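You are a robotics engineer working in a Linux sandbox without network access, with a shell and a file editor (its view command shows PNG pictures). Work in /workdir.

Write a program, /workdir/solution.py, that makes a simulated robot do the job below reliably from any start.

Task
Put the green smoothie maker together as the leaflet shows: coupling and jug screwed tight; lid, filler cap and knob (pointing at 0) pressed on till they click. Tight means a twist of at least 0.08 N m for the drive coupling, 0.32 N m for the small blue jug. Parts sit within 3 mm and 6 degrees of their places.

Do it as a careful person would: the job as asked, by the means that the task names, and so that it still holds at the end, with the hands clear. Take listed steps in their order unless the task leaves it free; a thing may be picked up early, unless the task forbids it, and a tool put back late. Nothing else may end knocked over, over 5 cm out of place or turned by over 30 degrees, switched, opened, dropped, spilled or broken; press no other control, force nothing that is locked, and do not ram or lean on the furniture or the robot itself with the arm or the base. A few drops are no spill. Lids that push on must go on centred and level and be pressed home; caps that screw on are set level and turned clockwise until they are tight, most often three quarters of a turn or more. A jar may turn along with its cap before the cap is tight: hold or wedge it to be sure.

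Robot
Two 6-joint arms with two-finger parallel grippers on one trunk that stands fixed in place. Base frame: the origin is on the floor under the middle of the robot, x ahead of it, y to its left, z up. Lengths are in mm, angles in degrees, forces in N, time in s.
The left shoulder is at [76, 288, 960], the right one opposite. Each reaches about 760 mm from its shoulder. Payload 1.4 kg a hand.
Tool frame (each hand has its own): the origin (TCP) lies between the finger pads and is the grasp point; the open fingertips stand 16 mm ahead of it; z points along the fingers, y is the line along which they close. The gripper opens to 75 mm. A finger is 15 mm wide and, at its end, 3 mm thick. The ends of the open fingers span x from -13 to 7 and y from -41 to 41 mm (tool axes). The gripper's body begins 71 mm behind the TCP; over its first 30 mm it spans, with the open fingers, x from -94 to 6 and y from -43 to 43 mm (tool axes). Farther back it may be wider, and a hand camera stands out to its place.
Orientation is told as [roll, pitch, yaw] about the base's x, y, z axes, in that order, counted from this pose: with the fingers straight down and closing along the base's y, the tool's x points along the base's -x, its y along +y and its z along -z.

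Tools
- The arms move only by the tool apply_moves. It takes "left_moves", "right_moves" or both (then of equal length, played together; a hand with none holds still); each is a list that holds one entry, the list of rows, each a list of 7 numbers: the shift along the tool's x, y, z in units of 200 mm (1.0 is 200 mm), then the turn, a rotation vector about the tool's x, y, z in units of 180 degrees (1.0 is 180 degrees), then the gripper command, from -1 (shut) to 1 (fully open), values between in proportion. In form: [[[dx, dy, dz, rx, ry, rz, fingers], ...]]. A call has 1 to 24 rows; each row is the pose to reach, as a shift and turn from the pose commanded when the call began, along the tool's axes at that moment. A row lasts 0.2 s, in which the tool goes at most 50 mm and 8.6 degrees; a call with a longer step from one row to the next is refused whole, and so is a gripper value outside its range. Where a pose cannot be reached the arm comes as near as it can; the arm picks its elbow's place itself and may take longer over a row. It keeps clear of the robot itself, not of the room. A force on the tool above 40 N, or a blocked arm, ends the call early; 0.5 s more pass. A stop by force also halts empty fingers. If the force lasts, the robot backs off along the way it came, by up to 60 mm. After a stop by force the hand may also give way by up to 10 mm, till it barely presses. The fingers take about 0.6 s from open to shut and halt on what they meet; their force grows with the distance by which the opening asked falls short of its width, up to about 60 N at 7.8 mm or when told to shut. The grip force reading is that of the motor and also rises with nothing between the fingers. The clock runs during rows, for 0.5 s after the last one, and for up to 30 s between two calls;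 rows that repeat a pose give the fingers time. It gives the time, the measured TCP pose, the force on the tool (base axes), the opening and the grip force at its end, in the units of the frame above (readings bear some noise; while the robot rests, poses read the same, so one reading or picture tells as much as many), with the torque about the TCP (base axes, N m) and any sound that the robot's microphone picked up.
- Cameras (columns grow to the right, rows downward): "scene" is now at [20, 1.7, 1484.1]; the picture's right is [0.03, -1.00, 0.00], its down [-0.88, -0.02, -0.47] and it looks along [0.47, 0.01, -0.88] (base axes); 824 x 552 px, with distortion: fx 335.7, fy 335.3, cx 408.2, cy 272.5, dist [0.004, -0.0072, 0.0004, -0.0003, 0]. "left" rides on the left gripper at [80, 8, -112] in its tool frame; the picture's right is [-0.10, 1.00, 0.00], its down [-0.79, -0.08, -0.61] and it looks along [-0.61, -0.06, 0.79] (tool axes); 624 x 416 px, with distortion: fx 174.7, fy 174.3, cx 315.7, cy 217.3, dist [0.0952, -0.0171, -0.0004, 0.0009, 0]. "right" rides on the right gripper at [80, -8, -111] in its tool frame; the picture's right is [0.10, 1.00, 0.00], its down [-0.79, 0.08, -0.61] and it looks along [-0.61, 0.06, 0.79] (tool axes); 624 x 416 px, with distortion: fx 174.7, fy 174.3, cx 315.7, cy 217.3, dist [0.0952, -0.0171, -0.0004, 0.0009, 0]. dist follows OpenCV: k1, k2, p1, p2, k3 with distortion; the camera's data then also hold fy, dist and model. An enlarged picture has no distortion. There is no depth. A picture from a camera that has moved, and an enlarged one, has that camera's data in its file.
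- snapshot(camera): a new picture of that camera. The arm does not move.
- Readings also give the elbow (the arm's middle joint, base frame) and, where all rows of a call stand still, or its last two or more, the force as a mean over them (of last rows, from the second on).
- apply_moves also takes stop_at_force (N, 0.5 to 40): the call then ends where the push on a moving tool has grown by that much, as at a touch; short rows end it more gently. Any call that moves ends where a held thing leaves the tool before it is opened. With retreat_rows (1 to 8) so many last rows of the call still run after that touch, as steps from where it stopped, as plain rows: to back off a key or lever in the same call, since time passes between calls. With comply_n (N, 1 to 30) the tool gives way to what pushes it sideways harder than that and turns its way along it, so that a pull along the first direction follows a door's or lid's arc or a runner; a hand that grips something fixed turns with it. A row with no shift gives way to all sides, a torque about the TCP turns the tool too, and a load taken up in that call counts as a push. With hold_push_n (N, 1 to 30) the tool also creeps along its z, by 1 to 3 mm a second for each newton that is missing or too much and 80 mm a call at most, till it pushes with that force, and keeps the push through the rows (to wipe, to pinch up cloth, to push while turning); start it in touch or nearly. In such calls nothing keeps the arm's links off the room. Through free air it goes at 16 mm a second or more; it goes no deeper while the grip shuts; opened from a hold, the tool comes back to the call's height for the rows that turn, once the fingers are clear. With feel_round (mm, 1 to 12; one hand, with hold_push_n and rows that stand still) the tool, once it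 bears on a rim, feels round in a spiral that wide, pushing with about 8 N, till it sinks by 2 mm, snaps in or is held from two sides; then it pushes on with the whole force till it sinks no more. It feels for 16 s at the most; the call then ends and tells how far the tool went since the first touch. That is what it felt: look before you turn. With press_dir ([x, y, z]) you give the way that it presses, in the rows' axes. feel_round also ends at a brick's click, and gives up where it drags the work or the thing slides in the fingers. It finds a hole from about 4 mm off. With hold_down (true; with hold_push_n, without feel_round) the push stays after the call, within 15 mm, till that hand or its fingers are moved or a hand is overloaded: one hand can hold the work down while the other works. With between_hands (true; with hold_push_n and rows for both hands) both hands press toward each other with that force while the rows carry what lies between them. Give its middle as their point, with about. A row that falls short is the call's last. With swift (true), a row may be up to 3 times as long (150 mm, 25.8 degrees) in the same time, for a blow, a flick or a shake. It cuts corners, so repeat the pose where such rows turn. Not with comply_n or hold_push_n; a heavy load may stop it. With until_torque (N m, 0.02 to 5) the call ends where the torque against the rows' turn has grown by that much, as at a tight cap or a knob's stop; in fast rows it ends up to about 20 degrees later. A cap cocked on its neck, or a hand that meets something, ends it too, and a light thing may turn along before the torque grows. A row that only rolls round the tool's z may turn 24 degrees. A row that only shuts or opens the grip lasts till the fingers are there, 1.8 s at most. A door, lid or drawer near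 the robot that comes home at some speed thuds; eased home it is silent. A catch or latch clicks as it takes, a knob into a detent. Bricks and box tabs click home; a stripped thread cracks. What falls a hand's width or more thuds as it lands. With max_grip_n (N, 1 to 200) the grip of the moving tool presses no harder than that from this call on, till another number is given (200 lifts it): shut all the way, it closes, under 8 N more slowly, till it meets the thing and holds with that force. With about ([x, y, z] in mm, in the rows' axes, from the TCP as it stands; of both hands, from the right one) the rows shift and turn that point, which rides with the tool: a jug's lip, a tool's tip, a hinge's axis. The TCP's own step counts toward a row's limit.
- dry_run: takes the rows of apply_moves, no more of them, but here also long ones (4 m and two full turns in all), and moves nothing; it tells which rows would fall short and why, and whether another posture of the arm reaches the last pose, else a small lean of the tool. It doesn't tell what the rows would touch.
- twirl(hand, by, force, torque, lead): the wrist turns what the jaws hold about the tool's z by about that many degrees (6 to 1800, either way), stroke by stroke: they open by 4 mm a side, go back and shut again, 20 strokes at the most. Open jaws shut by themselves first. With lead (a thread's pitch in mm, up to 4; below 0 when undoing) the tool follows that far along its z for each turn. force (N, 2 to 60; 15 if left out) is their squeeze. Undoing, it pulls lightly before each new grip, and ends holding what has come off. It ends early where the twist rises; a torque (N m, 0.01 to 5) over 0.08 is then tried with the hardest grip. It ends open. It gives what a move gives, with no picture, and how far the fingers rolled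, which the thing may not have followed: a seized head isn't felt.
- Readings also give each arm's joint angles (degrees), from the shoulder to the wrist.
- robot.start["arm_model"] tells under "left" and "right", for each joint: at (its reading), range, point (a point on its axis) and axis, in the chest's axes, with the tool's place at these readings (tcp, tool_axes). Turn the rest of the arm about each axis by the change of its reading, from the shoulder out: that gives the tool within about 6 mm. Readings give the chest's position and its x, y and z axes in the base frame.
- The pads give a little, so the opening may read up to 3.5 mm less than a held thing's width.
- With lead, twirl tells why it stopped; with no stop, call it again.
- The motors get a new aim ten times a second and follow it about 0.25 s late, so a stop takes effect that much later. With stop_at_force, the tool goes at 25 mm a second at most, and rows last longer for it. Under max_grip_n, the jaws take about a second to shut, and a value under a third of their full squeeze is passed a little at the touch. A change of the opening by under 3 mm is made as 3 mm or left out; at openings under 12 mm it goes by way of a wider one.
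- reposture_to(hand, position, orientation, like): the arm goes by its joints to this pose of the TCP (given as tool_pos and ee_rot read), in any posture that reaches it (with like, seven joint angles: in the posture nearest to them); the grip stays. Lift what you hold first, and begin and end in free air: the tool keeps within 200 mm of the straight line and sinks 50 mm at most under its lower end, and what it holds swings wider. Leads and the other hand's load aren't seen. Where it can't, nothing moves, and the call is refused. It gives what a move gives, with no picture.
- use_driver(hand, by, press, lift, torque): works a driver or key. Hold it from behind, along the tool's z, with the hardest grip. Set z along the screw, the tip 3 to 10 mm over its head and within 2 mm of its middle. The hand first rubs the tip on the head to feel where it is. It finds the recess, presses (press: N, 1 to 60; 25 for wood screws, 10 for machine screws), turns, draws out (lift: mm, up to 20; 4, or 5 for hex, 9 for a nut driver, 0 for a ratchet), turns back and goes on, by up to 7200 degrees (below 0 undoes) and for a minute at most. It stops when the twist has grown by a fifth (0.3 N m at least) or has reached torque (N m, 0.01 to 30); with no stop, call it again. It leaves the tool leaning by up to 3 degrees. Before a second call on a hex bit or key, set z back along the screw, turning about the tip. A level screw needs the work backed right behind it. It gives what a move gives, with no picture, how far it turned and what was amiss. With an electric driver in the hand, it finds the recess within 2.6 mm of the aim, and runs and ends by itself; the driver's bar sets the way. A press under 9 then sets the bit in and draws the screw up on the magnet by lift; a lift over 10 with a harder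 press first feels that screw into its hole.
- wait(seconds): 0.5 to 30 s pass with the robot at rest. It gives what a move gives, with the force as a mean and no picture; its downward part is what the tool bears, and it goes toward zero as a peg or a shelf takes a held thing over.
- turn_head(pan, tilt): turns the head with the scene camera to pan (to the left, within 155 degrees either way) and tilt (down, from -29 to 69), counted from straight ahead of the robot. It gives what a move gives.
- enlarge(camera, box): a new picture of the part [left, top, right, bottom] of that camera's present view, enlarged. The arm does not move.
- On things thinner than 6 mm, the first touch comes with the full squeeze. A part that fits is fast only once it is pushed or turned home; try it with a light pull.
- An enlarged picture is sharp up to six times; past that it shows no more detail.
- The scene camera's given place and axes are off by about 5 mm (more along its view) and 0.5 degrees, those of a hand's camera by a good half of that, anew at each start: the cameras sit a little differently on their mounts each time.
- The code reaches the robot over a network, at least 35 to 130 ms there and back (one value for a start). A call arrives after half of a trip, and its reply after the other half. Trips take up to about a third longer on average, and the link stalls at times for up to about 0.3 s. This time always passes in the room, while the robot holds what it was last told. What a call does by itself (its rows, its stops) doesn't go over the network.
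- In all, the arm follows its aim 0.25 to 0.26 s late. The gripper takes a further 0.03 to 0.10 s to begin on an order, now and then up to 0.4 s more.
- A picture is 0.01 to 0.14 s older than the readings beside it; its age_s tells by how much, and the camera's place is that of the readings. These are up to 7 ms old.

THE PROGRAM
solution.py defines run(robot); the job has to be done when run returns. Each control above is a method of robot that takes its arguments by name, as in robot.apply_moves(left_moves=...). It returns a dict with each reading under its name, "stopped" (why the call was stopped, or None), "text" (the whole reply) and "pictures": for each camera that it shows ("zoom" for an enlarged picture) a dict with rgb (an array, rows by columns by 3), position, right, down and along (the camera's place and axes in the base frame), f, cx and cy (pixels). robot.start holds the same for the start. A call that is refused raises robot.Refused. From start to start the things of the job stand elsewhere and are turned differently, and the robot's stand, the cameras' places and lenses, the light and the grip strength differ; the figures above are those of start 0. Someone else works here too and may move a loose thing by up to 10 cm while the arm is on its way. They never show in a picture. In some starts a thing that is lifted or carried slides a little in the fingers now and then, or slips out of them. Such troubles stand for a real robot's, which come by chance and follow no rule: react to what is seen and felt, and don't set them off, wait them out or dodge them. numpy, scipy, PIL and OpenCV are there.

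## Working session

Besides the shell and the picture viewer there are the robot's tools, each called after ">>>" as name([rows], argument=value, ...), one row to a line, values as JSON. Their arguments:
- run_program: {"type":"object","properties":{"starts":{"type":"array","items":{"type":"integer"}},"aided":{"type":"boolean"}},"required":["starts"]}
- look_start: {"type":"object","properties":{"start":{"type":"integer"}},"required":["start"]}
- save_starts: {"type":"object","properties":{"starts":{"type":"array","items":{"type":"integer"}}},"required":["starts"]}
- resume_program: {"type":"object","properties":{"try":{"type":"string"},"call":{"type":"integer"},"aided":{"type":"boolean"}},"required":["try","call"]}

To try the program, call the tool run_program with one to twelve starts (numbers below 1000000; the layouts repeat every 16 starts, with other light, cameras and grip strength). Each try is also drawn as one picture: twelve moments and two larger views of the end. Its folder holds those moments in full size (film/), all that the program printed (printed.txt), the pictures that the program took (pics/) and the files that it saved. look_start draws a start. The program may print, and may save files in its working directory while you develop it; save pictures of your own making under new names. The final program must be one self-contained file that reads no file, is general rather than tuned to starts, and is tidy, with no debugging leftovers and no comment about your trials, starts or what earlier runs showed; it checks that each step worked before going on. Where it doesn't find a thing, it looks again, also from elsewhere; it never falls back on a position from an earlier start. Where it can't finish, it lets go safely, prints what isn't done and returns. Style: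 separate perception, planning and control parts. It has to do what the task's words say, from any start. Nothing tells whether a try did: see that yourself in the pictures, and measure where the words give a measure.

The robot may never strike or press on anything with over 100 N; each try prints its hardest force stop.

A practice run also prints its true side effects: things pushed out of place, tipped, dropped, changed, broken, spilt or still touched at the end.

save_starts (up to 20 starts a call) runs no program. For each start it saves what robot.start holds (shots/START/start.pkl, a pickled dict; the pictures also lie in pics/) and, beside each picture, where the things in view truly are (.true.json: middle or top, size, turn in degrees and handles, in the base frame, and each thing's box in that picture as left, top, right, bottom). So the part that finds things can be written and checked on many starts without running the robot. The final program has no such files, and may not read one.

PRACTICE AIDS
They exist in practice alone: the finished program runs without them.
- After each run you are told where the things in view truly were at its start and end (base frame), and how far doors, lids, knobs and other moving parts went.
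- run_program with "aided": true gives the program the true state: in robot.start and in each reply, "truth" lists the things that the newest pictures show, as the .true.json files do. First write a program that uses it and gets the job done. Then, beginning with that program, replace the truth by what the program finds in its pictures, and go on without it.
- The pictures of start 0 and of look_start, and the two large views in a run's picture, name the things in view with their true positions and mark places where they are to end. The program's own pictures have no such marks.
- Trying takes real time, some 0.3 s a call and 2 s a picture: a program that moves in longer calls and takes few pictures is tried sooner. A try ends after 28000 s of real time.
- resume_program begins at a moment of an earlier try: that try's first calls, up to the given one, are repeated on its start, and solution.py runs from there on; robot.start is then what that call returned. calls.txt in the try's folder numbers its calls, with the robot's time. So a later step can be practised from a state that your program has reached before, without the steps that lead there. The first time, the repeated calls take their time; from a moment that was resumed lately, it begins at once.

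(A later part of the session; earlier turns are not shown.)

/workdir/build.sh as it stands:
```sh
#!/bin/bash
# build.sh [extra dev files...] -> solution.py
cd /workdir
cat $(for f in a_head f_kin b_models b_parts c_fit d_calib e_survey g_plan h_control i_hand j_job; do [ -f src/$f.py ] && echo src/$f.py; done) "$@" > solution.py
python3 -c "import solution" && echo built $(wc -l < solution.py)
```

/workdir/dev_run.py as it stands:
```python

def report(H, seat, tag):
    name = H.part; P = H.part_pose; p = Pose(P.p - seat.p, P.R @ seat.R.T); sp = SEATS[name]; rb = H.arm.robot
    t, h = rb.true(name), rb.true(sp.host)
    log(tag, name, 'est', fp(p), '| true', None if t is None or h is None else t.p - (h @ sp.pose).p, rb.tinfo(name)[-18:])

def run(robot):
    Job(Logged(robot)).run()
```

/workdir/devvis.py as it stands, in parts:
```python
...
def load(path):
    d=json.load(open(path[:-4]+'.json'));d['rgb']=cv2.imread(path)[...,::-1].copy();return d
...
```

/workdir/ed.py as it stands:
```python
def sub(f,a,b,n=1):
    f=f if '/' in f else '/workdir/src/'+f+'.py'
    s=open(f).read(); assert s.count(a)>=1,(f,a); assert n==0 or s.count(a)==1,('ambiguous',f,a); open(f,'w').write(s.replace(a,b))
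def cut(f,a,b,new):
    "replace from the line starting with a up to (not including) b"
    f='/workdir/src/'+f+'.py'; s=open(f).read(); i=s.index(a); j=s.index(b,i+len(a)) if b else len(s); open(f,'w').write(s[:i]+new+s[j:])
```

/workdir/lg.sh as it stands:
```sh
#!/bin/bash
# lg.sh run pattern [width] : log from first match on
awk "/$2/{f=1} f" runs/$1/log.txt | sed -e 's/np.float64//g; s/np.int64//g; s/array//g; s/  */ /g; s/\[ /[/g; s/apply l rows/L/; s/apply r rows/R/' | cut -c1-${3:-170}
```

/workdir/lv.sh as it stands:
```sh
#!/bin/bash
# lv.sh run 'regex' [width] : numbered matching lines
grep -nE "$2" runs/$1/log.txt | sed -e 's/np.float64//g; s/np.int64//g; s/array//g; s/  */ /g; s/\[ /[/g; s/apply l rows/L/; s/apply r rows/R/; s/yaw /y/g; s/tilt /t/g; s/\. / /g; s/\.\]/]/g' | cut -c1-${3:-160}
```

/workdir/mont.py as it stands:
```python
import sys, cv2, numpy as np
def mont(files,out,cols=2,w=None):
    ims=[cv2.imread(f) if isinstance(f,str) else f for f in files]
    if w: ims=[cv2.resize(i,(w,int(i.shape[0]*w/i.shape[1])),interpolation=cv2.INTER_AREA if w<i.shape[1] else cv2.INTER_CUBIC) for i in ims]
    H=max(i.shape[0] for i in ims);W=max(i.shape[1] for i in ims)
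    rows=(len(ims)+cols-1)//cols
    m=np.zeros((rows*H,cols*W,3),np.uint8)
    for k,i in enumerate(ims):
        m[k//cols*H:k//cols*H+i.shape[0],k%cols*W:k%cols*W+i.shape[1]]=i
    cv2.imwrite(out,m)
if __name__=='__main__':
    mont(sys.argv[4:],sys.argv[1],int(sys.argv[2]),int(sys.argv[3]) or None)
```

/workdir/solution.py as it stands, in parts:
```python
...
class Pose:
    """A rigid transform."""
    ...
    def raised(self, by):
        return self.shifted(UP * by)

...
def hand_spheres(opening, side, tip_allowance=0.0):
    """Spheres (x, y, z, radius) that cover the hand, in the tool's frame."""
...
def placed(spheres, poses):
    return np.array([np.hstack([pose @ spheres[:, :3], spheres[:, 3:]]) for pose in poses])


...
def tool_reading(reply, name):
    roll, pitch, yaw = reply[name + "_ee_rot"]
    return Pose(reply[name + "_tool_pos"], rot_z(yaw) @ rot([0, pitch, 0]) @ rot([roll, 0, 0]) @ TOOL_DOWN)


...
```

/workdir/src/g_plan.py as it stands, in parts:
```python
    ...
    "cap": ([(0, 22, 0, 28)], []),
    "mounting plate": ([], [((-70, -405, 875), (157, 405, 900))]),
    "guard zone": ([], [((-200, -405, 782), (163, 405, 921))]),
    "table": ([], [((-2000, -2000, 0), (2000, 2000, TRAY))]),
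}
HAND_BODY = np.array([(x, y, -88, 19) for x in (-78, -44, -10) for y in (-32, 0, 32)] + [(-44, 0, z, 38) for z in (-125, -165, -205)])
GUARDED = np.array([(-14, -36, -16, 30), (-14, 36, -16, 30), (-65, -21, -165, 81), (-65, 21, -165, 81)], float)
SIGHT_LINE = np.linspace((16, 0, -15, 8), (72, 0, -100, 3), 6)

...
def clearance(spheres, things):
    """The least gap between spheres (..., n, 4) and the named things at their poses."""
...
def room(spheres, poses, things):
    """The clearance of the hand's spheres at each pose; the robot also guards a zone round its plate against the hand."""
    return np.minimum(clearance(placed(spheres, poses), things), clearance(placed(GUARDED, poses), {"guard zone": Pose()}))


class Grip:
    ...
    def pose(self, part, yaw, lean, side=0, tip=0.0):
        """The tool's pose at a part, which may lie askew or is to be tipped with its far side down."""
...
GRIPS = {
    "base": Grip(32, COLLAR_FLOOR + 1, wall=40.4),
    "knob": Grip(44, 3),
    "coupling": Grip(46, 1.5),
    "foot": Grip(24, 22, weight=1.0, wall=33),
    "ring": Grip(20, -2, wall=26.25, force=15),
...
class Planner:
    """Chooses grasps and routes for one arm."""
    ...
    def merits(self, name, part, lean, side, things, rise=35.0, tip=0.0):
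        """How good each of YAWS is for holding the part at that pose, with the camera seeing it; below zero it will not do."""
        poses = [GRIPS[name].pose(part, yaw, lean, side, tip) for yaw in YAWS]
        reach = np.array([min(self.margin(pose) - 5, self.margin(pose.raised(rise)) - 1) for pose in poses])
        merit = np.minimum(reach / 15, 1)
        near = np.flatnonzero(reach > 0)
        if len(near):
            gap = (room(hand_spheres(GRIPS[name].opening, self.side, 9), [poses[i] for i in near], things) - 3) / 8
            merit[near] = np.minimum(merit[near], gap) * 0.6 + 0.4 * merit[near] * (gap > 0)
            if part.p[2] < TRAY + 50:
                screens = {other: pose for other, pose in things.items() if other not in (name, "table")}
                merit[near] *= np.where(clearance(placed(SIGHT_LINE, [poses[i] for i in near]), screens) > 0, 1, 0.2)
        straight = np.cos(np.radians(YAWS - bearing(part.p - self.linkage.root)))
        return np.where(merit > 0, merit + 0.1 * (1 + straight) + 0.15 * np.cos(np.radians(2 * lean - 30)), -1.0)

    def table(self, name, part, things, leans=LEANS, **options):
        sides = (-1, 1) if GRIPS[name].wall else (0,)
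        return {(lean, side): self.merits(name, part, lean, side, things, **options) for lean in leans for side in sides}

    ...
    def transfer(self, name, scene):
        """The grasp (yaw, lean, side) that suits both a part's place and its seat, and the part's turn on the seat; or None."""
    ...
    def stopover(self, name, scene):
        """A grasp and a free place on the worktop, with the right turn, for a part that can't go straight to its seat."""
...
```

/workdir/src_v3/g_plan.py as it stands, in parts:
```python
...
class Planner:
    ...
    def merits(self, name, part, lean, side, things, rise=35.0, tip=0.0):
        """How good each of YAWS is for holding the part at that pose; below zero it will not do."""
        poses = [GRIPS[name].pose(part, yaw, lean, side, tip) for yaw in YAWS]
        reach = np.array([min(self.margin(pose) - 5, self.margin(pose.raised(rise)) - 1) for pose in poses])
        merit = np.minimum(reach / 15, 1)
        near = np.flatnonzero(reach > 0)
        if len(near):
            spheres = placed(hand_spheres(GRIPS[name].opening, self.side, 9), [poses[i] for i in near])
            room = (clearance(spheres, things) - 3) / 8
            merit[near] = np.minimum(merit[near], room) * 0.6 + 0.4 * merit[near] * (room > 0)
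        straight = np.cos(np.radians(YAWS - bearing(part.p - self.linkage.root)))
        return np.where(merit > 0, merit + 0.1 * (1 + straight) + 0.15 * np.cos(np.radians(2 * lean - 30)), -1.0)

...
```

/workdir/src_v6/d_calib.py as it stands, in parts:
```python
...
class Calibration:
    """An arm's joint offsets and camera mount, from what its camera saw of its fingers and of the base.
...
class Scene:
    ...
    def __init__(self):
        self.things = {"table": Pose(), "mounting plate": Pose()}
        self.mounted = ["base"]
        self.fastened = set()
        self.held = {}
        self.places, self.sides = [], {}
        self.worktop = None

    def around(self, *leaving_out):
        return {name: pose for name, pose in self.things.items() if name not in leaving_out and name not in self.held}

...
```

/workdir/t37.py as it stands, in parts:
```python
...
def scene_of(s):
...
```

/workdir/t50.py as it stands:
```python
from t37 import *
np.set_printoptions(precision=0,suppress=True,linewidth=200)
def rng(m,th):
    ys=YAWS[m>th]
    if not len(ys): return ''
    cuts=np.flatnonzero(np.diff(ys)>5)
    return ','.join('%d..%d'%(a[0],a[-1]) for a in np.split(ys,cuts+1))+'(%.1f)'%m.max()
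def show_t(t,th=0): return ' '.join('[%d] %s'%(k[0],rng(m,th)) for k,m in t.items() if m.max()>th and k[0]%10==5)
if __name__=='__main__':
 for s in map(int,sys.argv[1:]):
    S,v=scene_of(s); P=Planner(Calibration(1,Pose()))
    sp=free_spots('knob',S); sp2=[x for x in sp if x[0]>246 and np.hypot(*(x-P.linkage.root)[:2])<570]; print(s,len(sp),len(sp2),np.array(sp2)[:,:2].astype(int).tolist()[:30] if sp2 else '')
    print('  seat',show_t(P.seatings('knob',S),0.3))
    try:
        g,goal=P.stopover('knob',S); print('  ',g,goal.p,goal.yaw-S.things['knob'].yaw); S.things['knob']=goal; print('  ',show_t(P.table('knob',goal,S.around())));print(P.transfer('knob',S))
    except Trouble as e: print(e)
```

>>> run_program(starts=[128,130,131,143,137,129,136,134,132,140,141,142], aided=true)

```text
start 128: the program ran to its end; ended at 882 s after 739 calls; force stops 0; side effects: none; picture: runs/030_start128/film.png
truly, at the start (base frame, mm): green motor base middle [425.0, -21.0, 792.0], turned -56.0 degrees; jug foot middle [306.0, 281.0, 760.0], turned 83.0 degrees; sealing ring middle [352.0, 182.0, 754.0], turned -45.0 degrees; speed knob middle [183.0, 162.0, 753.0], turned -115.0 degrees; drive coupling middle [285.0, 115.0, 750.0], turned -45.0 degrees; small blue jug middle [730.0, -208.0, 819.0], turned 144.0 degrees; small black lid middle [569.0, -201.0, 759.0], turned -36.0 degrees; yellow filler cap middle [685.0, -318.0, 758.0], turned -36.0 degrees; baking tray middle [282.0, 197.0, 746.0], turned -45.0 degrees; leaflet middle [632.0, 345.0, 873.0], turned -34.0 degrees
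truly, at the end (base frame, mm): green motor base middle [423.0, -20.0, 792.0], turned -59.0 degrees; jug foot middle [455.0, -2.0, 848.0], turned 122.0 degrees; sealing ring middle [455.0, -3.0, 854.0], turned -57.0 degrees; speed knob middle [374.0, -50.0, 783.0], turned -58.0 degrees; drive coupling middle [454.0, -1.0, 838.0], turned -53.0 degrees; small blue jug middle [442.0, 15.0, 931.0], turned -52.0 degrees; small black lid middle [455.0, -2.0, 1011.0], turned -12.0 degrees; yellow filler cap middle [455.0, -2.0, 1032.0], turned 0.0 degrees; baking tray middle [283.0, 198.0, 746.0], turned -45.0 degrees; leaflet middle [632.0, 345.0, 873.0], turned -34.0 degrees
cap: stopped in row 2 (right hand): the arm was blocked (hand on something outside)
The smoothie maker is put together.

start 130: the program ran to its end; ended at 351 s after 344 calls; force stops 0; side effects: none; picture: runs/030_start130/film.png
truly, at the start (base frame, mm): green motor base middle [458.0, 6.0, 792.0], turned 139.0 degrees; jug foot middle [295.0, 265.0, 760.0], turned 131.0 degrees; sealing ring middle [351.0, 162.0, 754.0], turned -42.0 degrees; speed knob middle [210.0, 117.0, 753.0], turned -124.0 degrees; drive coupling middle [287.0, 92.0, 750.0], turned -42.0 degrees; small blue jug middle [703.0, -198.0, 819.0], turned 136.0 degrees; small black lid middle [544.0, -168.0, 759.0], turned -44.0 degrees; yellow filler cap middle [643.0, -300.0, 758.0], turned -44.0 degrees; baking tray middle [280.0, 173.0, 746.0], turned -42.0 degrees; leaflet middle [554.0, 343.0, 873.0], turned -60.0 degrees
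truly, at the end (base frame, mm): green motor base middle [458.0, 6.0, 792.0], turned 139.0 degrees; jug foot middle [295.0, 265.0, 760.0], turned 131.0 degrees; sealing ring middle [351.0, 162.0, 754.0], turned -42.0 degrees; speed knob middle [284.0, 187.0, 753.0], turned -104.0 degrees; drive coupling middle [287.0, 92.0, 750.0], turned -42.0 degrees; small blue jug middle [703.0, -198.0, 819.0], turned 136.0 degrees; small black lid middle [544.0, -168.0, 759.0], turned -44.0 degrees; yellow filler cap middle [643.0, -300.0, 758.0], turned -44.0 degrees; baking tray middle [280.0, 173.0, 746.0], turned -42.0 degrees; leaflet middle [554.0, 343.0, 873.0], turned -60.0 degrees
knob: the fingers do not get down to the knob
knob: the fingers do not get down to the knob
knob: the fingers do not get down to the knob
knob: the fingers do not get down to the knob
knob: the fingers do not get down to the knob
knob: the fingers do not get down to the knob
knob: the fingers do not get down to the knob
knob: the fingers do not get down to the knob
Not done: knob, coupling, foot, ring, jug, lid, cap

start 131: the program ran to its end; ended at 406 s after 362 calls; force stops 0; side effects: none; picture: runs/030_start131/film.png
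truly, at the start (base frame, mm): green motor base middle [411.0, -28.0, 792.0], turned 132.0 degrees; jug foot middle [279.0, 299.0, 760.0], turned 128.0 degrees; sealing ring middle [355.0, 177.0, 754.0], turned -43.0 degrees; speed knob middle [220.0, 129.0, 753.0], turned -93.0 degrees; drive coupling middle [290.0, 108.0, 750.0], turned -43.0 degrees; small blue jug middle [730.0, -171.0, 819.0], turned 140.0 degrees; small black lid middle [569.0, -155.0, 759.0], turned -40.0 degrees; yellow filler cap middle [679.0, -278.0, 758.0], turned -40.0 degrees; baking tray middle [284.0, 190.0, 746.0], turned -43.0 degrees; leaflet middle [562.0, 325.0, 873.0], turned -47.0 degrees
truly, at the end (base frame, mm): green motor base middle [411.0, -28.0, 792.0], turned 132.0 degrees; jug foot middle [279.0, 299.0, 760.0], turned 128.0 degrees; sealing ring middle [355.0, 177.0, 754.0], turned -43.0 degrees; speed knob middle [283.0, 163.0, 753.0], turned -78.0 degrees; drive coupling middle [290.0, 108.0, 750.0], turned -43.0 degrees; small blue jug middle [730.0, -171.0, 819.0], turned 140.0 degrees; small black lid middle [569.0, -155.0, 759.0], turned -40.0 degrees; yellow filler cap middle [679.0, -278.0, 758.0], turned -40.0 degrees; baking tray middle [284.0, 190.0, 746.0], turned -43.0 degrees; leaflet middle [562.0, 325.0, 873.0], turned -47.0 degrees
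knob: the fingers do not get down to the knob
knob: the fingers do not get down to the knob
knob: the fingers do not get down to the knob
knob: the fingers do not get down to the knob
knob: the fingers do not get down to the knob
knob: the fingers do not get down to the knob
knob: the fingers do not get down to the knob
knob: the fingers do not get down to the knob
Not done: knob, coupling, foot, ring, jug, lid, cap

start 143: the program ran to its end; ended at 345 s after 349 calls; force stops 0; side effects: none; picture: runs/030_start143/film.png
truly, at the start (base frame, mm): green motor base middle [418.0, -31.0, 792.0], turned -59.0 degrees; jug foot middle [290.0, 300.0, 760.0], turned 148.0 degrees; sealing ring middle [352.0, 182.0, 754.0], turned -45.0 degrees; speed knob middle [231.0, 175.0, 753.0], turned -96.0 degrees; drive coupling middle [285.0, 115.0, 750.0], turned -45.0 degrees; small blue jug middle [765.0, -201.0, 819.0], turned 116.0 degrees; small black lid middle [625.0, -121.0, 759.0], turned -64.0 degrees; yellow filler cap middle [675.0, -278.0, 758.0], turned -64.0 degrees; baking tray middle [281.0, 197.0, 746.0], turned -45.0 degrees; leaflet middle [525.0, 404.0, 873.0], turned -45.0 degrees
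truly, at the end (base frame, mm): green motor base middle [418.0, -31.0, 792.0], turned -59.0 degrees; jug foot middle [290.0, 300.0, 760.0], turned 148.0 degrees; sealing ring middle [352.0, 182.0, 754.0], turned -45.0 degrees; speed knob middle [299.0, 225.0, 753.0], turned -52.0 degrees; drive coupling middle [285.0, 115.0, 750.0], turned -45.0 degrees; small blue jug middle [765.0, -201.0, 819.0], turned 116.0 degrees; small black lid middle [625.0, -121.0, 759.0], turned -64.0 degrees; yellow filler cap middle [675.0, -278.0, 758.0], turned -64.0 degrees; leaflet middle [525.0, 404.0, 873.0], turned -45.0 degrees; baking tray middle [281.0, 197.0, 746.0], turned -45.0 degrees
knob: the fingers do not get down to the knob
knob: the fingers do not get down to the knob
knob: the fingers do not get down to the knob
knob: the fingers do not get down to the knob
knob: the fingers do not get down to the knob
knob: the fingers do not get down to the knob
knob: the fingers do not get down to the knob
knob: the fingers do not get down to the knob
Not done: knob, coupling, foot, ring, jug, lid, cap

start 137: the program ran to its end; ended at 851 s after 702 calls; force stops 0; side effects: none; picture: runs/030_start137/film.png
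truly, at the start (base frame, mm): green motor base middle [582.0, -69.0, 792.0], turned 95.0 degrees; jug foot middle [598.0, 254.0, 760.0], turned -40.0 degrees; sealing ring middle [552.0, 120.0, 754.0], turned -96.0 degrees; speed knob middle [455.0, 320.0, 753.0], turned -125.0 degrees; drive coupling middle [457.0, 130.0, 750.0], turned -96.0 degrees; small blue jug middle [617.0, -389.0, 819.0], turned 104.0 degrees; small black lid middle [497.0, -280.0, 759.0], turned -76.0 degrees; yellow filler cap middle [512.0, -444.0, 758.0], turned -76.0 degrees; baking tray middle [518.0, 184.0, 746.0], turned -96.0 degrees; baking tray middle [559.0, -345.0, 746.0], turned -76.0 degrees
truly, at the end (base frame, mm): green motor base middle [455.0, -34.0, 792.0], turned 100.0 degrees; jug foot middle [419.0, -41.0, 848.0], turned -80.0 degrees; sealing ring middle [419.0, -41.0, 854.0], turned -167.0 degrees; speed knob middle [513.0, -24.0, 783.0], turned 104.0 degrees; drive coupling middle [420.0, -40.0, 838.0], turned -136.0 degrees; small blue jug middle [431.0, -23.0, 931.0], turned -123.0 degrees; small black lid middle [419.0, -41.0, 1011.0], turned -31.0 degrees; yellow filler cap middle [419.0, -41.0, 1032.0], turned -26.0 degrees; baking tray middle [559.0, -345.0, 746.0], turned -76.0 degrees
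coupling: the coupling is not where it was
The smoothie maker is put together.

start 129: the program ran to its end; ended at 882 s after 748 calls; force stops 0; side effects: none; picture: runs/030_start129/film.png
truly, at the start (base frame, mm): green motor base middle [609.0, -7.0, 792.0], turned -86.0 degrees; jug foot middle [592.0, 282.0, 760.0], turned 75.0 degrees; sealing ring middle [575.0, 179.0, 754.0], turned -87.0 degrees; speed knob middle [454.0, 260.0, 753.0], turned -32.0 degrees; drive coupling middle [480.0, 173.0, 750.0], turned -87.0 degrees; small blue jug middle [614.0, -336.0, 819.0], turned 96.0 degrees; small black lid middle [510.0, -213.0, 759.0], turned -84.0 degrees; yellow filler cap middle [503.0, -378.0, 758.0], turned -84.0 degrees; baking tray middle [563.0, -285.0, 746.0], turned -84.0 degrees; baking tray middle [531.0, 236.0, 746.0], turned -87.0 degrees
truly, at the end (base frame, mm): green motor base middle [475.0, 10.0, 792.0], turned -88.0 degrees; jug foot middle [511.0, 11.0, 848.0], turned 92.0 degrees; sealing ring middle [511.0, 12.0, 854.0], turned -108.0 degrees; speed knob middle [417.0, 8.0, 783.0], turned -89.0 degrees; drive coupling middle [511.0, 12.0, 838.0], turned -128.0 degrees; small blue jug middle [527.0, 26.0, 931.0], turned -135.0 degrees; small black lid middle [511.0, 11.0, 1011.0], turned -46.0 degrees; yellow filler cap middle [511.0, 11.0, 1032.0], turned -38.0 degrees; baking tray middle [531.0, 236.0, 746.0], turned -87.0 degrees
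jug: the seat of the jug is out of reach
jug: the seat of the jug is out of reach
The smoothie maker is put together.

start 136: the program ran to its end; ended at 880 s after 725 calls; force stops 0; side effects: none; picture: runs/030_start136/film.png
truly, at the start (base frame, mm): green motor base middle [542.0, 43.0, 792.0], turned -83.0 degrees; jug foot middle [578.0, 350.0, 760.0], turned -70.0 degrees; sealing ring middle [578.0, 230.0, 754.0], turned -90.0 degrees; speed knob middle [489.0, 318.0, 753.0], turned 73.0 degrees; drive coupling middle [483.0, 230.0, 750.0], turned -90.0 degrees; small blue jug middle [612.0, -314.0, 819.0], turned 82.0 degrees; small black lid middle [542.0, -168.0, 759.0], turned -98.0 degrees; yellow filler cap middle [494.0, -326.0, 758.0], turned -98.0 degrees; baking tray middle [575.0, -252.0, 746.0], turned -98.0 degrees
truly, at the end (base frame, mm): green motor base middle [477.0, -27.0, 792.0], turned -86.0 degrees; jug foot middle [512.0, -26.0, 848.0], turned -87.0 degrees; sealing ring middle [511.0, -26.0, 854.0], turned -125.0 degrees; speed knob middle [418.0, -31.0, 783.0], turned -85.0 degrees; small blue jug middle [529.0, -12.0, 931.0], turned -141.0 degrees; small black lid middle [512.0, -26.0, 1011.0], turned -83.0 degrees; yellow filler cap middle [512.0, -26.0, 1033.0], turned -63.0 degrees; baking tray middle [538.0, 290.0, 746.0], turned -90.0 degrees
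ring: the ring has slipped
ring: the ring has slipped
The smoothie maker is put together.

start 134: the program ran to its end; ended at 825 s after 757 calls; force stops 0; side effects: none; picture: runs/030_start134/film.png
truly, at the start (base frame, mm): green motor base middle [512.0, -16.0, 792.0], turned -74.0 degrees; jug foot middle [569.0, 348.0, 760.0], turned 132.0 degrees; sealing ring middle [528.0, 180.0, 754.0], turned -90.0 degrees; speed knob middle [423.0, 336.0, 753.0], turned 1.0 degrees; drive coupling middle [433.0, 180.0, 750.0], turned -90.0 degrees; small blue jug middle [498.0, -355.0, 819.0], turned 90.0 degrees; small black lid middle [408.0, -221.0, 759.0], turned -90.0 degrees; yellow filler cap middle [383.0, -384.0, 758.0], turned -90.0 degrees; baking tray middle [488.0, 240.0, 746.0], turned -90.0 degrees; baking tray middle [453.0, -299.0, 746.0], turned -90.0 degrees
truly, at the end (base frame, mm): green motor base middle [435.0, -4.0, 792.0], turned -78.0 degrees; jug foot middle [469.0, 5.0, 848.0], turned 101.0 degrees; sealing ring middle [469.0, 5.0, 854.0], turned -123.0 degrees; speed knob middle [377.0, -16.0, 783.0], turned -79.0 degrees; drive coupling middle [469.0, 4.0, 838.0], turned -91.0 degrees; small blue jug middle [483.0, 21.0, 931.0], turned -132.0 degrees; small black lid middle [469.0, 5.0, 1011.0], turned -65.0 degrees; yellow filler cap middle [469.0, 5.0, 1033.0], turned -40.0 degrees; baking tray middle [453.0, -299.0, 746.0], turned -90.0 degrees; baking tray middle [488.0, 240.0, 746.0], turned -90.0 degrees
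ring: the ring has slipped
The smoothie maker is put together.

start 132: the program ran to its end; ended at 890 s after 823 calls; force stops 0; side effects: none; picture: runs/030_start132/film.png
truly, at the start (base frame, mm): green motor base middle [499.0, -116.0, 792.0], turned -96.0 degrees; jug foot middle [518.0, 157.0, 760.0], turned 171.0 degrees; sealing ring middle [546.0, 71.0, 754.0], turned -88.0 degrees; speed knob middle [444.0, 247.0, 753.0], turned -107.0 degrees; drive coupling middle [451.0, 67.0, 750.0], turned -88.0 degrees; small blue jug middle [601.0, -466.0, 819.0], turned 95.0 degrees; small black lid middle [499.0, -340.0, 759.0], turned -85.0 degrees; yellow filler cap middle [489.0, -505.0, 758.0], turned -85.0 degrees; baking tray middle [551.0, -414.0, 746.0], turned -85.0 degrees; baking tray middle [504.0, 129.0, 746.0], turned -88.0 degrees
truly, at the end (base frame, mm): green motor base middle [459.0, -166.0, 792.0], turned -100.0 degrees; jug foot middle [495.0, -171.0, 848.0], turned 79.0 degrees; sealing ring middle [494.0, -171.0, 854.0], turned -108.0 degrees; speed knob middle [402.0, -155.0, 783.0], turned -99.0 degrees; drive coupling middle [494.0, -172.0, 838.0], turned -107.0 degrees; small blue jug middle [514.0, -161.0, 931.0], turned -151.0 degrees; small black lid middle [495.0, -171.0, 1011.0], turned -48.0 degrees; yellow filler cap middle [495.0, -171.0, 1032.0], turned -46.0 degrees; baking tray middle [551.0, -414.0, 746.0], turned -85.0 degrees
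knob: the base is not where it was
The smoothie maker is put together.

start 140: the program ran to its end; ended at 772 s after 639 calls; force stops 0; side effects: none; picture: runs/030_start140/film.png
truly, at the start (base frame, mm): green motor base middle [524.0, 15.0, 792.0], turned -92.0 degrees; jug foot middle [542.0, 353.0, 760.0], turned -120.0 degrees; sealing ring middle [525.0, 216.0, 754.0], turned -83.0 degrees; speed knob middle [421.0, 276.0, 753.0], turned 172.0 degrees; drive coupling middle [431.0, 204.0, 750.0], turned -83.0 degrees; small blue jug middle [561.0, -284.0, 819.0], turned 98.0 degrees; small black lid middle [453.0, -163.0, 759.0], turned -82.0 degrees; yellow filler cap middle [451.0, -328.0, 758.0], turned -82.0 degrees; baking tray middle [478.0, 270.0, 746.0], turned -83.0 degrees; baking tray middle [509.0, -234.0, 746.0], turned -82.0 degrees
truly, at the end (base frame, mm): green motor base middle [427.0, -2.0, 792.0], turned -97.0 degrees; jug foot middle [463.0, -6.0, 854.0], turned -99.0 degrees; sealing ring middle [463.0, -6.0, 860.0], turned -126.0 degrees; speed knob middle [369.0, 5.0, 783.0], turned -95.0 degrees; drive coupling middle [462.0, -7.0, 838.0], turned -95.0 degrees; small blue jug middle [561.0, -284.0, 819.0], turned 98.0 degrees; small black lid middle [453.0, -163.0, 759.0], turned -82.0 degrees; yellow filler cap middle [451.0, -328.0, 758.0], turned -82.0 degrees; baking tray middle [478.0, 270.0, 746.0], turned -83.0 degrees; baking tray middle [509.0, -234.0, 746.0], turned -82.0 degrees
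ring: the ring does not sit right
ring: the ring has slipped
ring: the ring is not where it was
ring: the ring has slipped
ring: the ring has slipped
ring: the ring has slipped
ring: the ring has slipped
ring: the ring is not where it was
Not done: ring, jug, lid, cap

start 141: the program ran to its end; ended at 797 s after 660 calls; force stops 0; side effects: none; picture: runs/030_start141/film.png
truly, at the start (base frame, mm): green motor base middle [584.0, 47.0, 792.0], turned -86.0 degrees; jug foot middle [568.0, 349.0, 760.0], turned -73.0 degrees; sealing ring middle [562.0, 229.0, 754.0], turned -93.0 degrees; speed knob middle [432.0, 347.0, 753.0], turned 133.0 degrees; drive coupling middle [467.0, 234.0, 750.0], turned -93.0 degrees; small blue jug middle [609.0, -277.0, 819.0], turned 86.0 degrees; small black lid middle [528.0, -137.0, 759.0], turned -94.0 degrees; yellow filler cap middle [493.0, -298.0, 758.0], turned -94.0 degrees; baking tray middle [525.0, 291.0, 746.0], turned -93.0 degrees; baking tray middle [568.0, -217.0, 746.0], turned -94.0 degrees
truly, at the end (base frame, mm): green motor base middle [478.0, 3.0, 792.0], turned -87.0 degrees; jug foot middle [513.0, 5.0, 848.0], turned -88.0 degrees; sealing ring middle [514.0, 5.0, 854.0], turned -106.0 degrees; speed knob middle [420.0, 0.0, 783.0], turned -86.0 degrees; drive coupling middle [513.0, 4.0, 838.0], turned -108.0 degrees; small blue jug middle [532.0, 15.0, 931.0], turned -152.0 degrees; small black lid middle [513.0, 5.0, 1011.0], turned -79.0 degrees; yellow filler cap middle [513.0, 5.0, 1033.0], turned -59.0 degrees; baking tray middle [525.0, 291.0, 746.0], turned -93.0 degrees
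The smoothie maker is put together.

start 142: the program ran to its end; ended at 1228 s after 1221 calls; force stops 0; side effects: none; picture: runs/030_start142/film.png
truly, at the start (base frame, mm): green motor base middle [514.0, 22.0, 792.0], turned -86.0 degrees; jug foot middle [422.0, 321.0, 760.0], turned 85.0 degrees; sealing ring middle [513.0, 228.0, 754.0], turned -86.0 degrees; speed knob middle [637.0, 252.0, 749.0], turned 167.0 degrees; drive coupling middle [418.0, 222.0, 750.0], turned -86.0 degrees; small blue jug middle [553.0, -298.0, 819.0], turned 105.0 degrees; small black lid middle [431.0, -191.0, 759.0], turned -75.0 degrees; yellow filler cap middle [449.0, -355.0, 758.0], turned -75.0 degrees; baking tray middle [469.0, 286.0, 746.0], turned -86.0 degrees; baking tray middle [495.0, -255.0, 746.0], turned -75.0 degrees
truly, at the end (base frame, mm): green motor base middle [433.0, -5.0, 792.0], turned -88.0 degrees; jug foot middle [468.0, -3.0, 848.0], turned 92.0 degrees; sealing ring middle [469.0, -2.0, 854.0], turned -119.0 degrees; speed knob middle [375.0, -7.0, 783.0], turned -89.0 degrees; small blue jug middle [486.0, 8.0, 931.0], turned -149.0 degrees; small black lid middle [468.0, -3.0, 1011.0], turned -54.0 degrees; yellow filler cap middle [468.0, -3.0, 1033.0], turned -30.0 degrees; baking tray middle [469.0, 285.0, 746.0], turned -86.0 degrees; baking tray middle [495.0, -255.0, 746.0], turned -75.0 degrees
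knob: the knob does not go in
knob: the knob does not go in
The smoothie maker is put together.
```

```bash
cd /workdir; ./lv.sh 030_start130 '^(plan|TROUBLE|reach)' 150 | head -16; ./lg.sh 030_start130 "^plan knob [0-9]" 170 | head -22
```

```text
56:plan knob -inf ((-180), (-45), 0) -83.84354877539587
67:plan stop knob [272 162 744] 2.6850686408015885 ((0), (-25), 0) -85
68:plan stop knob [260 186 744] 2.4347919496224746 ((-50), (-15), 0) -10
69:plan stop knob [284 186 744] 2.797721924606069 ((-50), (-15), 0) 20
78:reach knob [-0.3 1 0.7]
89:plan knob 1.4627200156059597 ((0), (25), 0) 2.018243073945712
108:reach knob [-3.5 -2.6 40.3]
109:TROUBLE knob the fingers do not get down to the knob
122:plan knob 1.4637283188952135 ((0), (25), 0) 2.0422474290608648
141:reach knob [0.4 1.3 37.3]
142:TROUBLE knob the fingers do not get down to the knob
157:plan knob 1.464142881264853 ((0), (25), 0) 1.9623904637978455
177:reach knob [-8.9 -3.4 38.5]
178:TROUBLE knob the fingers do not get down to the knob
191:plan knob 1.4639743536778573 ((0), (25), 0) 1.9756367384330247
210:reach knob [-0.8 -0.1 37.2]
plan knob 1.4627200156059597 ((0), (25), 0) 2.018243073945712
 #89 t108.2 L 12 p[271.8 184.4 808.8] F[0.6 -0.7 0.1] T[0.02, 0.02, -0.02] w44.3/0 
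look knob [283.3 185.7 744.7] yaw 76.9 tilt 0.6 q 0.96 128 moved [-0.7 -0.3 0.7] true knob [284. 187. 744.] yaw 76.0 tilt 0
 #91 t109.1 L 1 p[275.6 184.2 804.7] F[0.4 -0.6 0.7] T[0.03, -0.02, -0.03] w44.3/0 left hand out of reach, approached as far as the arm can: row 1 (row 1: the arm would m
 #92 t109.9 repos {'hand': 'left', 'position': [275.6, 184.2, 804.7], 'orientation': [-2.6, -24.7, 1.5], 'like': [30.4, -1.7, 0.0, 151.6, 7.5, 100.5, 29.2]} l rows 0 p[27
look knob [283. 185.9 744.5] yaw 77.4 tilt 1.0 q 0.97 128 moved [-0.3 0.1 -0.2] true knob [284. 187. 744.] yaw 76.0 tilt 0
 #94 t111.0 L 6 p[276. 183.5 803.2] F[0.2 1.8 0.9] T[-0.02, 0.0, -0.01] w44.3/0 left hand out of reach, approached as far as the arm can: row 1 (row 1: the arm would meet
 #95 t111.8 repos {'hand': 'left', 'position': [276.0, 183.5, 803.2], 'orientation': [-2.8, -24.9, 1.5], 'like': [30.4, -1.3, 0.0, 151.8, 6.7, 100.4, 29.2]} l rows 0 p[27
 #96 t112.5 L 1 p[276. 183.4 803.2] F[-0.4 -0.1 0. ] T[0.02, 0.01, 0.04] w44.3/0 left hand out of reach, approached as far as the arm can: row 1 (row 1: the arm would mee
 #97 t113.3 repos {'hand': 'left', 'position': [276.0, 183.4, 803.2], 'orientation': [-2.8, -24.8, 1.5], 'like': [30.4, -1.4, 0.0, 151.8, 6.7, 100.4, 29.2]} l rows 0 p[27
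 #98 t114.1 L 1 p[276. 183.3 803.2] F[0.9 1.3 -0.2] T[-0.02, 0.0, 0.0] w44.3/0 left hand out of reach, approached as far as the arm can: row 1 (row 1: the arm would meet 
 #99 t114.9 repos {'hand': 'left', 'position': [276.0, 183.3, 803.2], 'orientation': [-2.8, -24.8, 1.5], 'like': [30.4, -1.3, 0.0, 151.8, 6.7, 100.4, 29.2]} l rows 0 p[27
 #100 t115.7 L 1 p[276. 183.3 803.2] F[-0.2 0.3 0.5] T[0.03, 0.03, 0.0] w44.3/0 left hand out of reach, approached as far as the arm can: row 1 (row 1: the arm would meet
 #101 t116.5 repos {'hand': 'left', 'position': [276.0, 183.3, 803.2], 'orientation': [-2.8, -24.9, 1.5], 'like': [30.5, -1.3, 0.0, 151.8, 6.7, 100.4, 29.2]} l rows 0 p[2
 #102 t117.3 L 1 p[276. 183.3 803.2] F[0. 0.1 -0.5] T[-0.01, 0.0, 0.01] w44.3/0 left hand out of reach, approached as far as the arm can: row 1 (row 1: the arm would meet
 #103 t118.0 repos {'hand': 'left', 'position': [276.0, 183.3, 803.2], 'orientation': [-2.8, -24.9, 1.5], 'like': [30.5, -1.3, 0.0, 151.8, 6.7, 100.4, 29.2]} l rows 0 p[2
 #104 t118.8 L 1 p[276. 183.2 803.2] F[-0.6 0.7 0.3] T[0.01, 0.01, -0.04] w44.3/0 left hand out of reach, approached as far as the arm can: row 1 (row 1: the arm would me
 #105 t119.6 repos {'hand': 'left', 'position': [276.0, 183.2, 803.2], 'orientation': [-2.8, -24.9, 1.5], 'like': [30.5, -1.3, 0.0, 151.8, 6.7, 100.4, 29.2]} l rows 0 p[2
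 #106 t120.4 L 1 p[275.5 183. 803.2] F[0.8 0.3 0.8] T[-0.03, -0.01, 0.02] w44.3/0 
reach knob [-3.5 -2.6 40.3]
TROUBLE knob the fingers do not get down to the knob
 #107 t121.6 L 3 p[275.9 183.5 829.4] F[0.4 0.2 -0.8] T[-0.05, -0.01, -0.01] w44.3/0 
```

```bash
cd /workdir && ./lv.sh 030_start140 '^(plan|TROUBLE|DONE|examine|gauge foot|look foot|held foot)' 170 | sed -n '/DONE coupling/,$p' | head -30
```

```text
493:DONE coupling
494:plan foot 1.599872149644147 ((-25), (15), 1) -2.0015111572219553
497:look foot [543.3 352.5 740.8] y-120.0 t0.7 q 0.89 372 moved [-0.7 -3.7 -3.2] true foot [542 353 744] y-120.0 t0
499:look foot [543.4 351 741.1] y-119.9 t0.7 q 0.88 338 moved [0.1 -1.5 0.2] true foot [542 353 744] y-120.0 t0
506:look foot [547.1 351.1 742 ] y-114.0 t0.5 q 0.89 297 moved [3.7 0.1 0.9] true foot [546 353 744] y-115.0 t0
508:held foot [547.8 351 765.5] y-114.0 t0.7 q 0.89 296 moved [0 -0 0] true foot [546 353 766] y-115.0 t1
511:held foot [462 -12 866.9] y-98.2 t0.5 q 0.89 298 moved [-0.1 -0 0.1] true foot [460 -8 865] y-99.0 t1
514:gauge foot est [2.1 -2.9 24.8] y-0.2 t0.4 | true [1.8 -2.7 23.8] ] y-98.0 t1
529:held foot [463.5 -10 837.7] y-97.3 t0.9 q 0.81 245 moved [0.3 -0.2 -0.1] true foot [462 -6 837] y-98.0 t1
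531:gauge foot est [0.2 0.5 5.7] y0.1 t1.5 | true [-0.2 0.3 4.8] ] y-98.0 t1
541:look foot [464.2 -10.1 833.1] y-97.7 t0.3 q 0.80 280 moved [0.3 0.9 0 ] true foot [462 -6 832] y-98.0 t0
542:examine foot [-0.9 0.2 0 ] y-0.4 t0.3 foot [462 -6 832] y-98.0 t0 base [462.2 -6.3 740 ] y173.0 t0
543:DONE foot
544:plan ring 1.5253531277082326 ((-10), (15), 1) 67.76714054607612
581:examine ring [-2.5 -5.5 9.3] y67.2 t15.8 ring [458 -3 849] y-118.0 t16 base [462.2 -6.3 740 ] y173.0 t0
585:examine ring None ring [458 -3 849] y-118.0 t16 base [462.2 -6.3 740 ] y173.0 t0
586:TROUBLE ring the ring does not sit right
593:plan ring 1.3808736650605702 ((-40), (30), -1) 77.18861247671902
640:TROUBLE ring the ring has slipped
656:plan ring 1.524574921751848 ((-55), (15), -1) 78.19434412336136
673:TROUBLE ring the ring is not where it was
681:plan ring 1.5240050201421929 ((-40), (15), -1) 77.43908648370467
684:plan ring 1.2521555815350442 ((-35), (15), -1) 72.43003886390667
704:TROUBLE ring the ring has slipped
719:plan ring 1.4540948383121828 ((-35), (15), -1) 72.4045576164178
735:TROUBLE ring the ring has slipped
751:plan ring 1.38731398403838 ((-35), (15), -1) 72.71307087109054
770:TROUBLE ring the ring has slipped
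787:plan ring 1.4152885972768803 ((-35), (15), -1) 71.6696136564851
809:TROUBLE ring the ring has slipped
```

```bash
cd /workdir && for s in 130 131 143; do grep -m1 "out of reach, app" runs/030_start$s/log.txt | sed -e 's/  */ /g' | cut -c1-300;  grep -m1 "repos" runs/030_start$s/log.txt | cut -c30-200; done; grep -c "out of reach, app" runs/030_start*/log.txt | tr '\n' ' '; ls runs/030_start130/film; ls runs/030_start130/dbg/*.jpg | sed -n 36,44p
```

```text
 #91 t109.1 apply l rows 1 p[275.6 184.2 804.7] F[ 0.4 -0.6 0.7] T[0.03, -0.02, -0.03] w44.3/0 left hand out of reach, approached as far as the arm can: row 1 (row 1: the arm would meet the robot's body; short by 21.0 mm and 1.0 degrees)
left', 'position': [275.6, 184.2, 804.7], 'orientation': [-2.6, -24.7, 1.5], 'like': [30.4, -1.7, 0.0, 151.6, 7.5, 100.5, 29.2]} l rows 0 p[275.5 183.9 804.8] F[-0.6  0.8 
 #101 t128.1 apply l rows 1 p[273.5 160.3 800.6] F[-0.9 -0.5 0. ] T[0.02, 0.01, 0.05] w43.8/0 left hand out of reach, approached as far as the arm can: row 1 (row 1: the arm would meet the robot's body; short by 20.0 mm and 0.0 degrees)
'left', 'position': [273.5, 160.3, 800.6], 'orientation': [1.9, -23.6, 27.7], 'like': [39.1, 8.5, 0.0, 140.0, 23.6, 112.4, 65.6]} l rows 0 p[273.2 160.  800.6] F[ 0.1 -1. 
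 #72 t100.0 apply l rows 1 p[291.3 216.6 799.9] F[-0.7 -0.8 0.1] T[0.02, 0.01, 0.04] w43.8/0 left hand out of reach, approached as far as the arm can: row 1 (row 1: the arm would meet the robot's body; short by 14.0 mm and 1.0 degrees)
left', 'position': [291.3, 216.6, 799.9], 'orientation': [-5.1, -24.8, 26.5], 'like': [22.8, -0.3, 0.0, 151.6, 8.1, 105.0, 45.4]} l rows 0 p[291.2 216.1 800. ] F[ 0.3 -0.5
runs/030_start128/log.txt:2 runs/030_start129/log.txt:1 runs/030_start130/log.txt:56 runs/030_start131/log.txt:56 runs/030_start132/log.txt:1 runs/030_start134/log.txt:2 runs/030_start136/log.txt:0 runs/030_start137/log.txt:0 runs/030_start140/log.txt:0 runs/030_start141/log.txt:1 runs/030_start142/log.txt:0 runs/030_start143/log.txt:56 00_0s.png
01_21s.png
02_42s.png
03_76s.png
04_101s.png
05_127s.png
06_146s.png
07_182s.png
08_217s.png
09_255s.png
10_292s.png
11_351s.png
runs/030_start130/dbg/036_findcap.jpg
runs/030_start130/dbg/037_findring.jpg
runs/030_start130/dbg/038_findfoot.jpg
runs/030_start130/dbg/039_findcoupling.jpg
runs/030_start130/dbg/040_findknob.jpg
runs/030_start130/dbg/041_knob.jpg
runs/030_start130/dbg/042_knob.jpg
runs/030_start130/dbg/043_findbase.jpg
runs/030_start130/dbg/044_findjug.jpg
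```

```bash
cd /workdir && grep -E "^  #(8[89]|9[0-9]|10[0-9]|13[0-9]|17[0-9]|21[0-9]) " runs/030_start130/log.txt | cut -c1-62 | awk 'NR%4==0' | head -12; python3 mont.py /tmp/m.png 2 640 runs/030_start130/film/0[6789]*.png
```

```text
  #92 t109.9 repos {'hand': 'left', 'position': [275.6, 184.2,
  #97 t113.3 repos {'hand': 'left', 'position': [276.0, 183.4,
  #101 t116.5 repos {'hand': 'left', 'position': [276.0, 183.3
  #105 t119.6 repos {'hand': 'left', 'position': [276.0, 183.2
  #109 t126.7 apply  l rows 17 p[230.5 431.4 998.1] F[ 0.   0.
  #133 t146.6 repos {'hand': 'left', 'position': [279.9, 186.6
  #137 t149.7 repos {'hand': 'left', 'position': [279.7, 186.8
  #171 t184.5 repos {'hand': 'left', 'position': [269.9, 182.5
  #175 t188.0 apply  l rows 3 p[270.8 181.6 827.6] F[-1.2 -0.3
  #210 t224.8 turn_ {'pan': 0, 'tilt': 57} 
```

View /tmp/m.png

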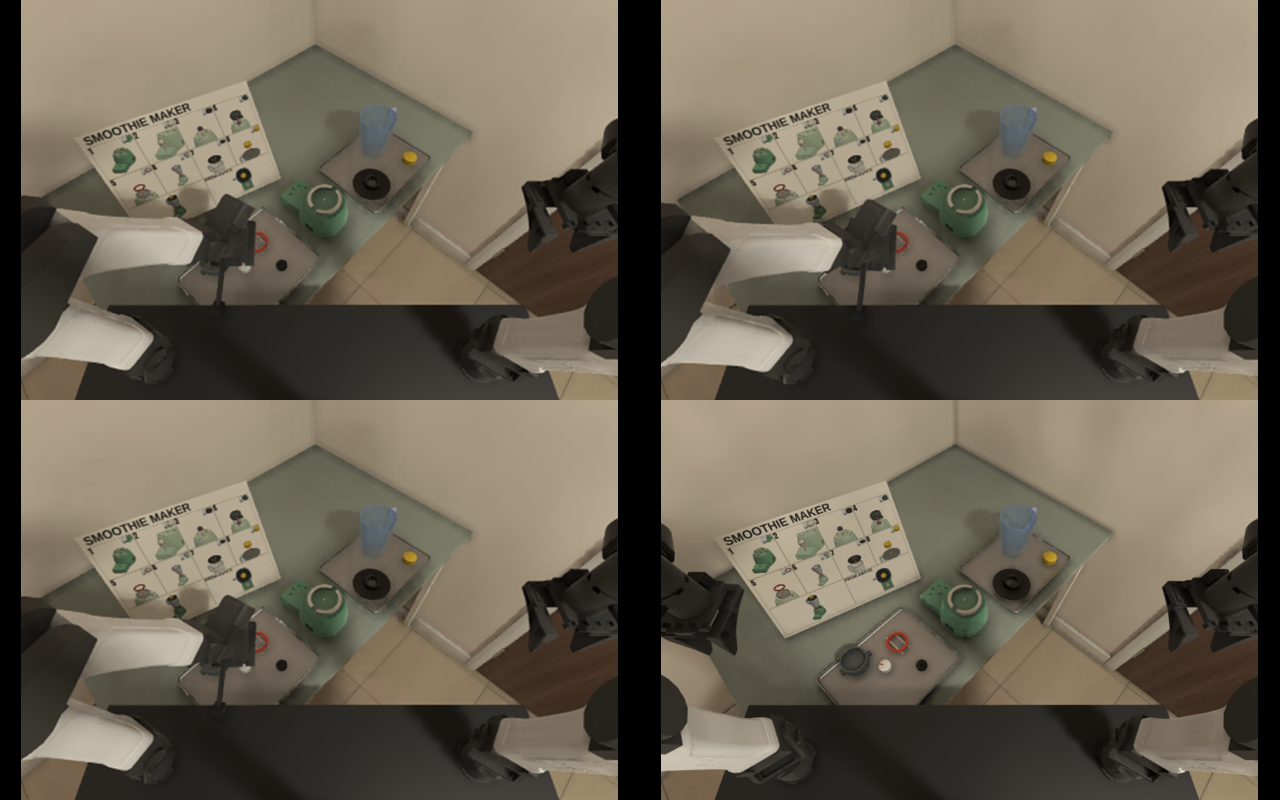

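```bash
cd /workdir && cat > t46.py <<'E'
import pickle, numpy as np
from solution import *
from scipy.optimize import differential_evolution
S=pickle.load(open('/tmp/S.pkl','rb'))
P=[];Y=[];sd=[]
for s,p,r,short,rows in S:
    for row,dz in ((8,30),(9,0)):
        if row==9 and rows and 8 in rows: continue
        P.append(Pose(p+[0,0,dz],r));Y.append(bool(rows and row in rows));sd.append(s)
for p,o in (([275.6,184.2,804.7],[-2.6,-24.7,1.5]),([273.5,160.3,800.6],[1.9,-23.6,27.7]),([291.3,216.6,799.9],[-5.1,-24.8,26.5])):
    T=tool_reading({'l_tool_pos':p,'l_ee_rot':o},'l')
    for k in range(4): P+=[T.raised(6),T.raised(-4)];Y+=[False,True];sd+=[1,1]
Y=np.array(Y)
W=np.array([placed(hand_spheres(45,s),[p])[0] for p,s in zip(P,sd)])
def dist(v):
    xf,zl,zh,m,mc=v
    o=np.stack([W[...,0]-xf,np.maximum(zl-W[...,2],W[...,2]-zh)],-1)
    d=np.linalg.norm(np.maximum(o,0),axis=-1)+np.minimum(o.max(-1),0)-W[...,3]-m
    d[:,-2:]-=mc
    return d.min(1)
def loss(v):
    d=dist(v)*np.where(Y,1,-1)
    return np.sum(np.minimum(np.maximum(d+1,0),10))
for seed in (1,2):
  r=differential_evolution(loss,[(140,200),(740,860),(800,900),(0,30),(-20,20)],seed=seed,maxiter=60,popsize=8,polish=False)
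  d=dist(r.x);print(r.x.round(0),round(r.fun),np.sum((d<0)!=Y),len(Y),np.sort(d[Y])[-6:].round(),d[-24::4].round(), np.sort(d[~Y])[:6].round())
E
time python3 t46.py
```

```text
[171. 799. 851.   0.  -3.] 124 35 558 [4. 4. 4. 5. 6. 6.] [10. 10.  9.  9.  4.  4.] [-7. -4. -4. -2. -1. -1.]
[171. 798. 851.   0.  -4.] 124 39 558 [5. 5. 5. 6. 7. 7.] [10. 10.  9.  9.  4.  4.] [-7. -3. -3. -2. -1. -1.]
real	0m36.657s
user	0m31.096s
sys	0m5.406s
```

```bash
cd /workdir && cat > /tmp/e.py <<'E'
from ed import *
sub('g_plan','''    "mounting plate": ([], [((-70, -405, 875), (157, 405, 900))]),
    "guard zone": ([], [((-200, -405, 782), (163, 405, 921))]),
''','''    "robot": ([], [((-100, -450, 793), (176, 450, 858)), ((0, 240, 850), (120, 360, 990)), ((0, -360, 850), (120, -240, 990))]),
''')
sub('g_plan','''GUARDED = np.array([(-14, -36, -16, 30), (-14, 36, -16, 30), (-65, -21, -165, 81), (-65, 21, -165, 81)], float)
''','')
sub('g_plan','''    """The clearance of the hand's spheres at each pose; the robot also guards a zone round its plate against the hand."""
    return np.minimum(clearance(placed(spheres, poses), things), clearance(placed(GUARDED, poses), {"guard zone": Pose()}))
''','''    """The clearance of the hand's spheres at each pose."""
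    return clearance(placed(spheres, poses), things)
''')
sub('g_plan','''            gap = (room(hand_spheres(GRIPS[name].opening, self.side, 9), [poses[i] for i in near], things) - 3) / 8
''','''            spheres = placed(hand_spheres(GRIPS[name].opening, self.side, 9), [poses[i] for i in near])
            gap = (np.minimum(clearance(spheres, things), clearance(spheres + [0, 0, 40, 0], {"robot": Pose()})) - 3) / 8
''')
sub('g_plan','''clearance(placed(SIGHT_LINE, [poses[i] for i in near]), screens) > 0''','''room(SIGHT_LINE, [poses[i] for i in near], screens) > 0''')
sub('d_calib','"mounting plate": Pose()','"robot": Pose()')
E
python3 /tmp/e.py && grep -n "mounting" src/*.py; ./build.sh harness.py dev_run.py && cat > t51.py <<'E'
from t50 import *
for s in (0,2,3):
    S,v=scene_of(s); P=Planner(Calibration(1,Pose()))
    print(s,'pick',show_t(P.table('knob',S.things['knob'],S.around())))
    r=P.transfer('knob',S); print('  direct',r)
    if r is None:
        g,goal=P.stopover('knob',S); print('  ',g,goal.p,goal.yaw-S.things['knob'].yaw); S.things['knob']=goal; print('  ',show_t(P.table('knob',goal,S.around())));print(P.transfer('knob',S))
E
python3 t51.py | sed 's/np.int64//g; s/np.float64//g'
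```

```text
built 2178
0 pick [-35] -10..10(0.8) [-25] -10..10(0.4) [-15] -5..5(0.4) [-5] 0..0(0.4)
  direct None
   ((0), (-35), 0) [248. 162. 744.] -50.0
   [-45] -55..-50(0.5) [-35] -55..-45,5..20(1.1) [-25] -95..95(1.2) [-15] -100..95(1.3) [-5] -100..90(1.3) [5] -105..-55,65..80(1.3) [15] -115..-65,75..75(1.3) [25] -135..-70(1.3) [35] -130..-70(1.3) [45] -85..-75(0.8)
(((-90), (25), 0), (0.0))
2 pick [-45] -65..-65,-20..-15(0.5) [-35] -60..35,55..55(1.2) [-25] -55..55(1.2) [-15] -50..50(1.3) [-5] -35..35(0.4)
  direct None
   ((-30), (-15), 0) [260. 162. 744.] -55.0
   [-45] -70..-65(0.5) [-35] -95..-50,-20..15(1.0) [-25] -105..25,55..90(1.2) [-15] -105..95(1.3) [-5] -110..90(1.3) [5] -115..-45,55..80(1.3) [15] -145..-60,65..75(1.3) [25] -135..-65(1.3) [35] -125..-65(1.3) [45] -85..-65(0.8)
(((-75), (25), 0), (0.0))
3 pick [-45] -80..-70,-20..-15(0.5) [-35] -75..-70,-40..5,35..75(1.1) [-25] -70..70(1.2) [-15] -65..65(1.3) [-5] -55..55(0.9) [45] -130..-130(0.3)
  direct None
   ((25), (-10), 0) [248. 186. 744.] -105.0
   [-45] -60..-60(0.5) [-35] -95..25(1.2) [-25] -95..95(1.2) [-15] -100..100(1.3) [-5] -100..95(1.3) [5] -105..-55,65..85(1.3) [15] -115..-65,75..80(1.3) [25] -130..-70(1.3) [35] -120..-70(1.3) [45] -75..-75(0.5)
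(((-90), (25), 0), (0.0))
```

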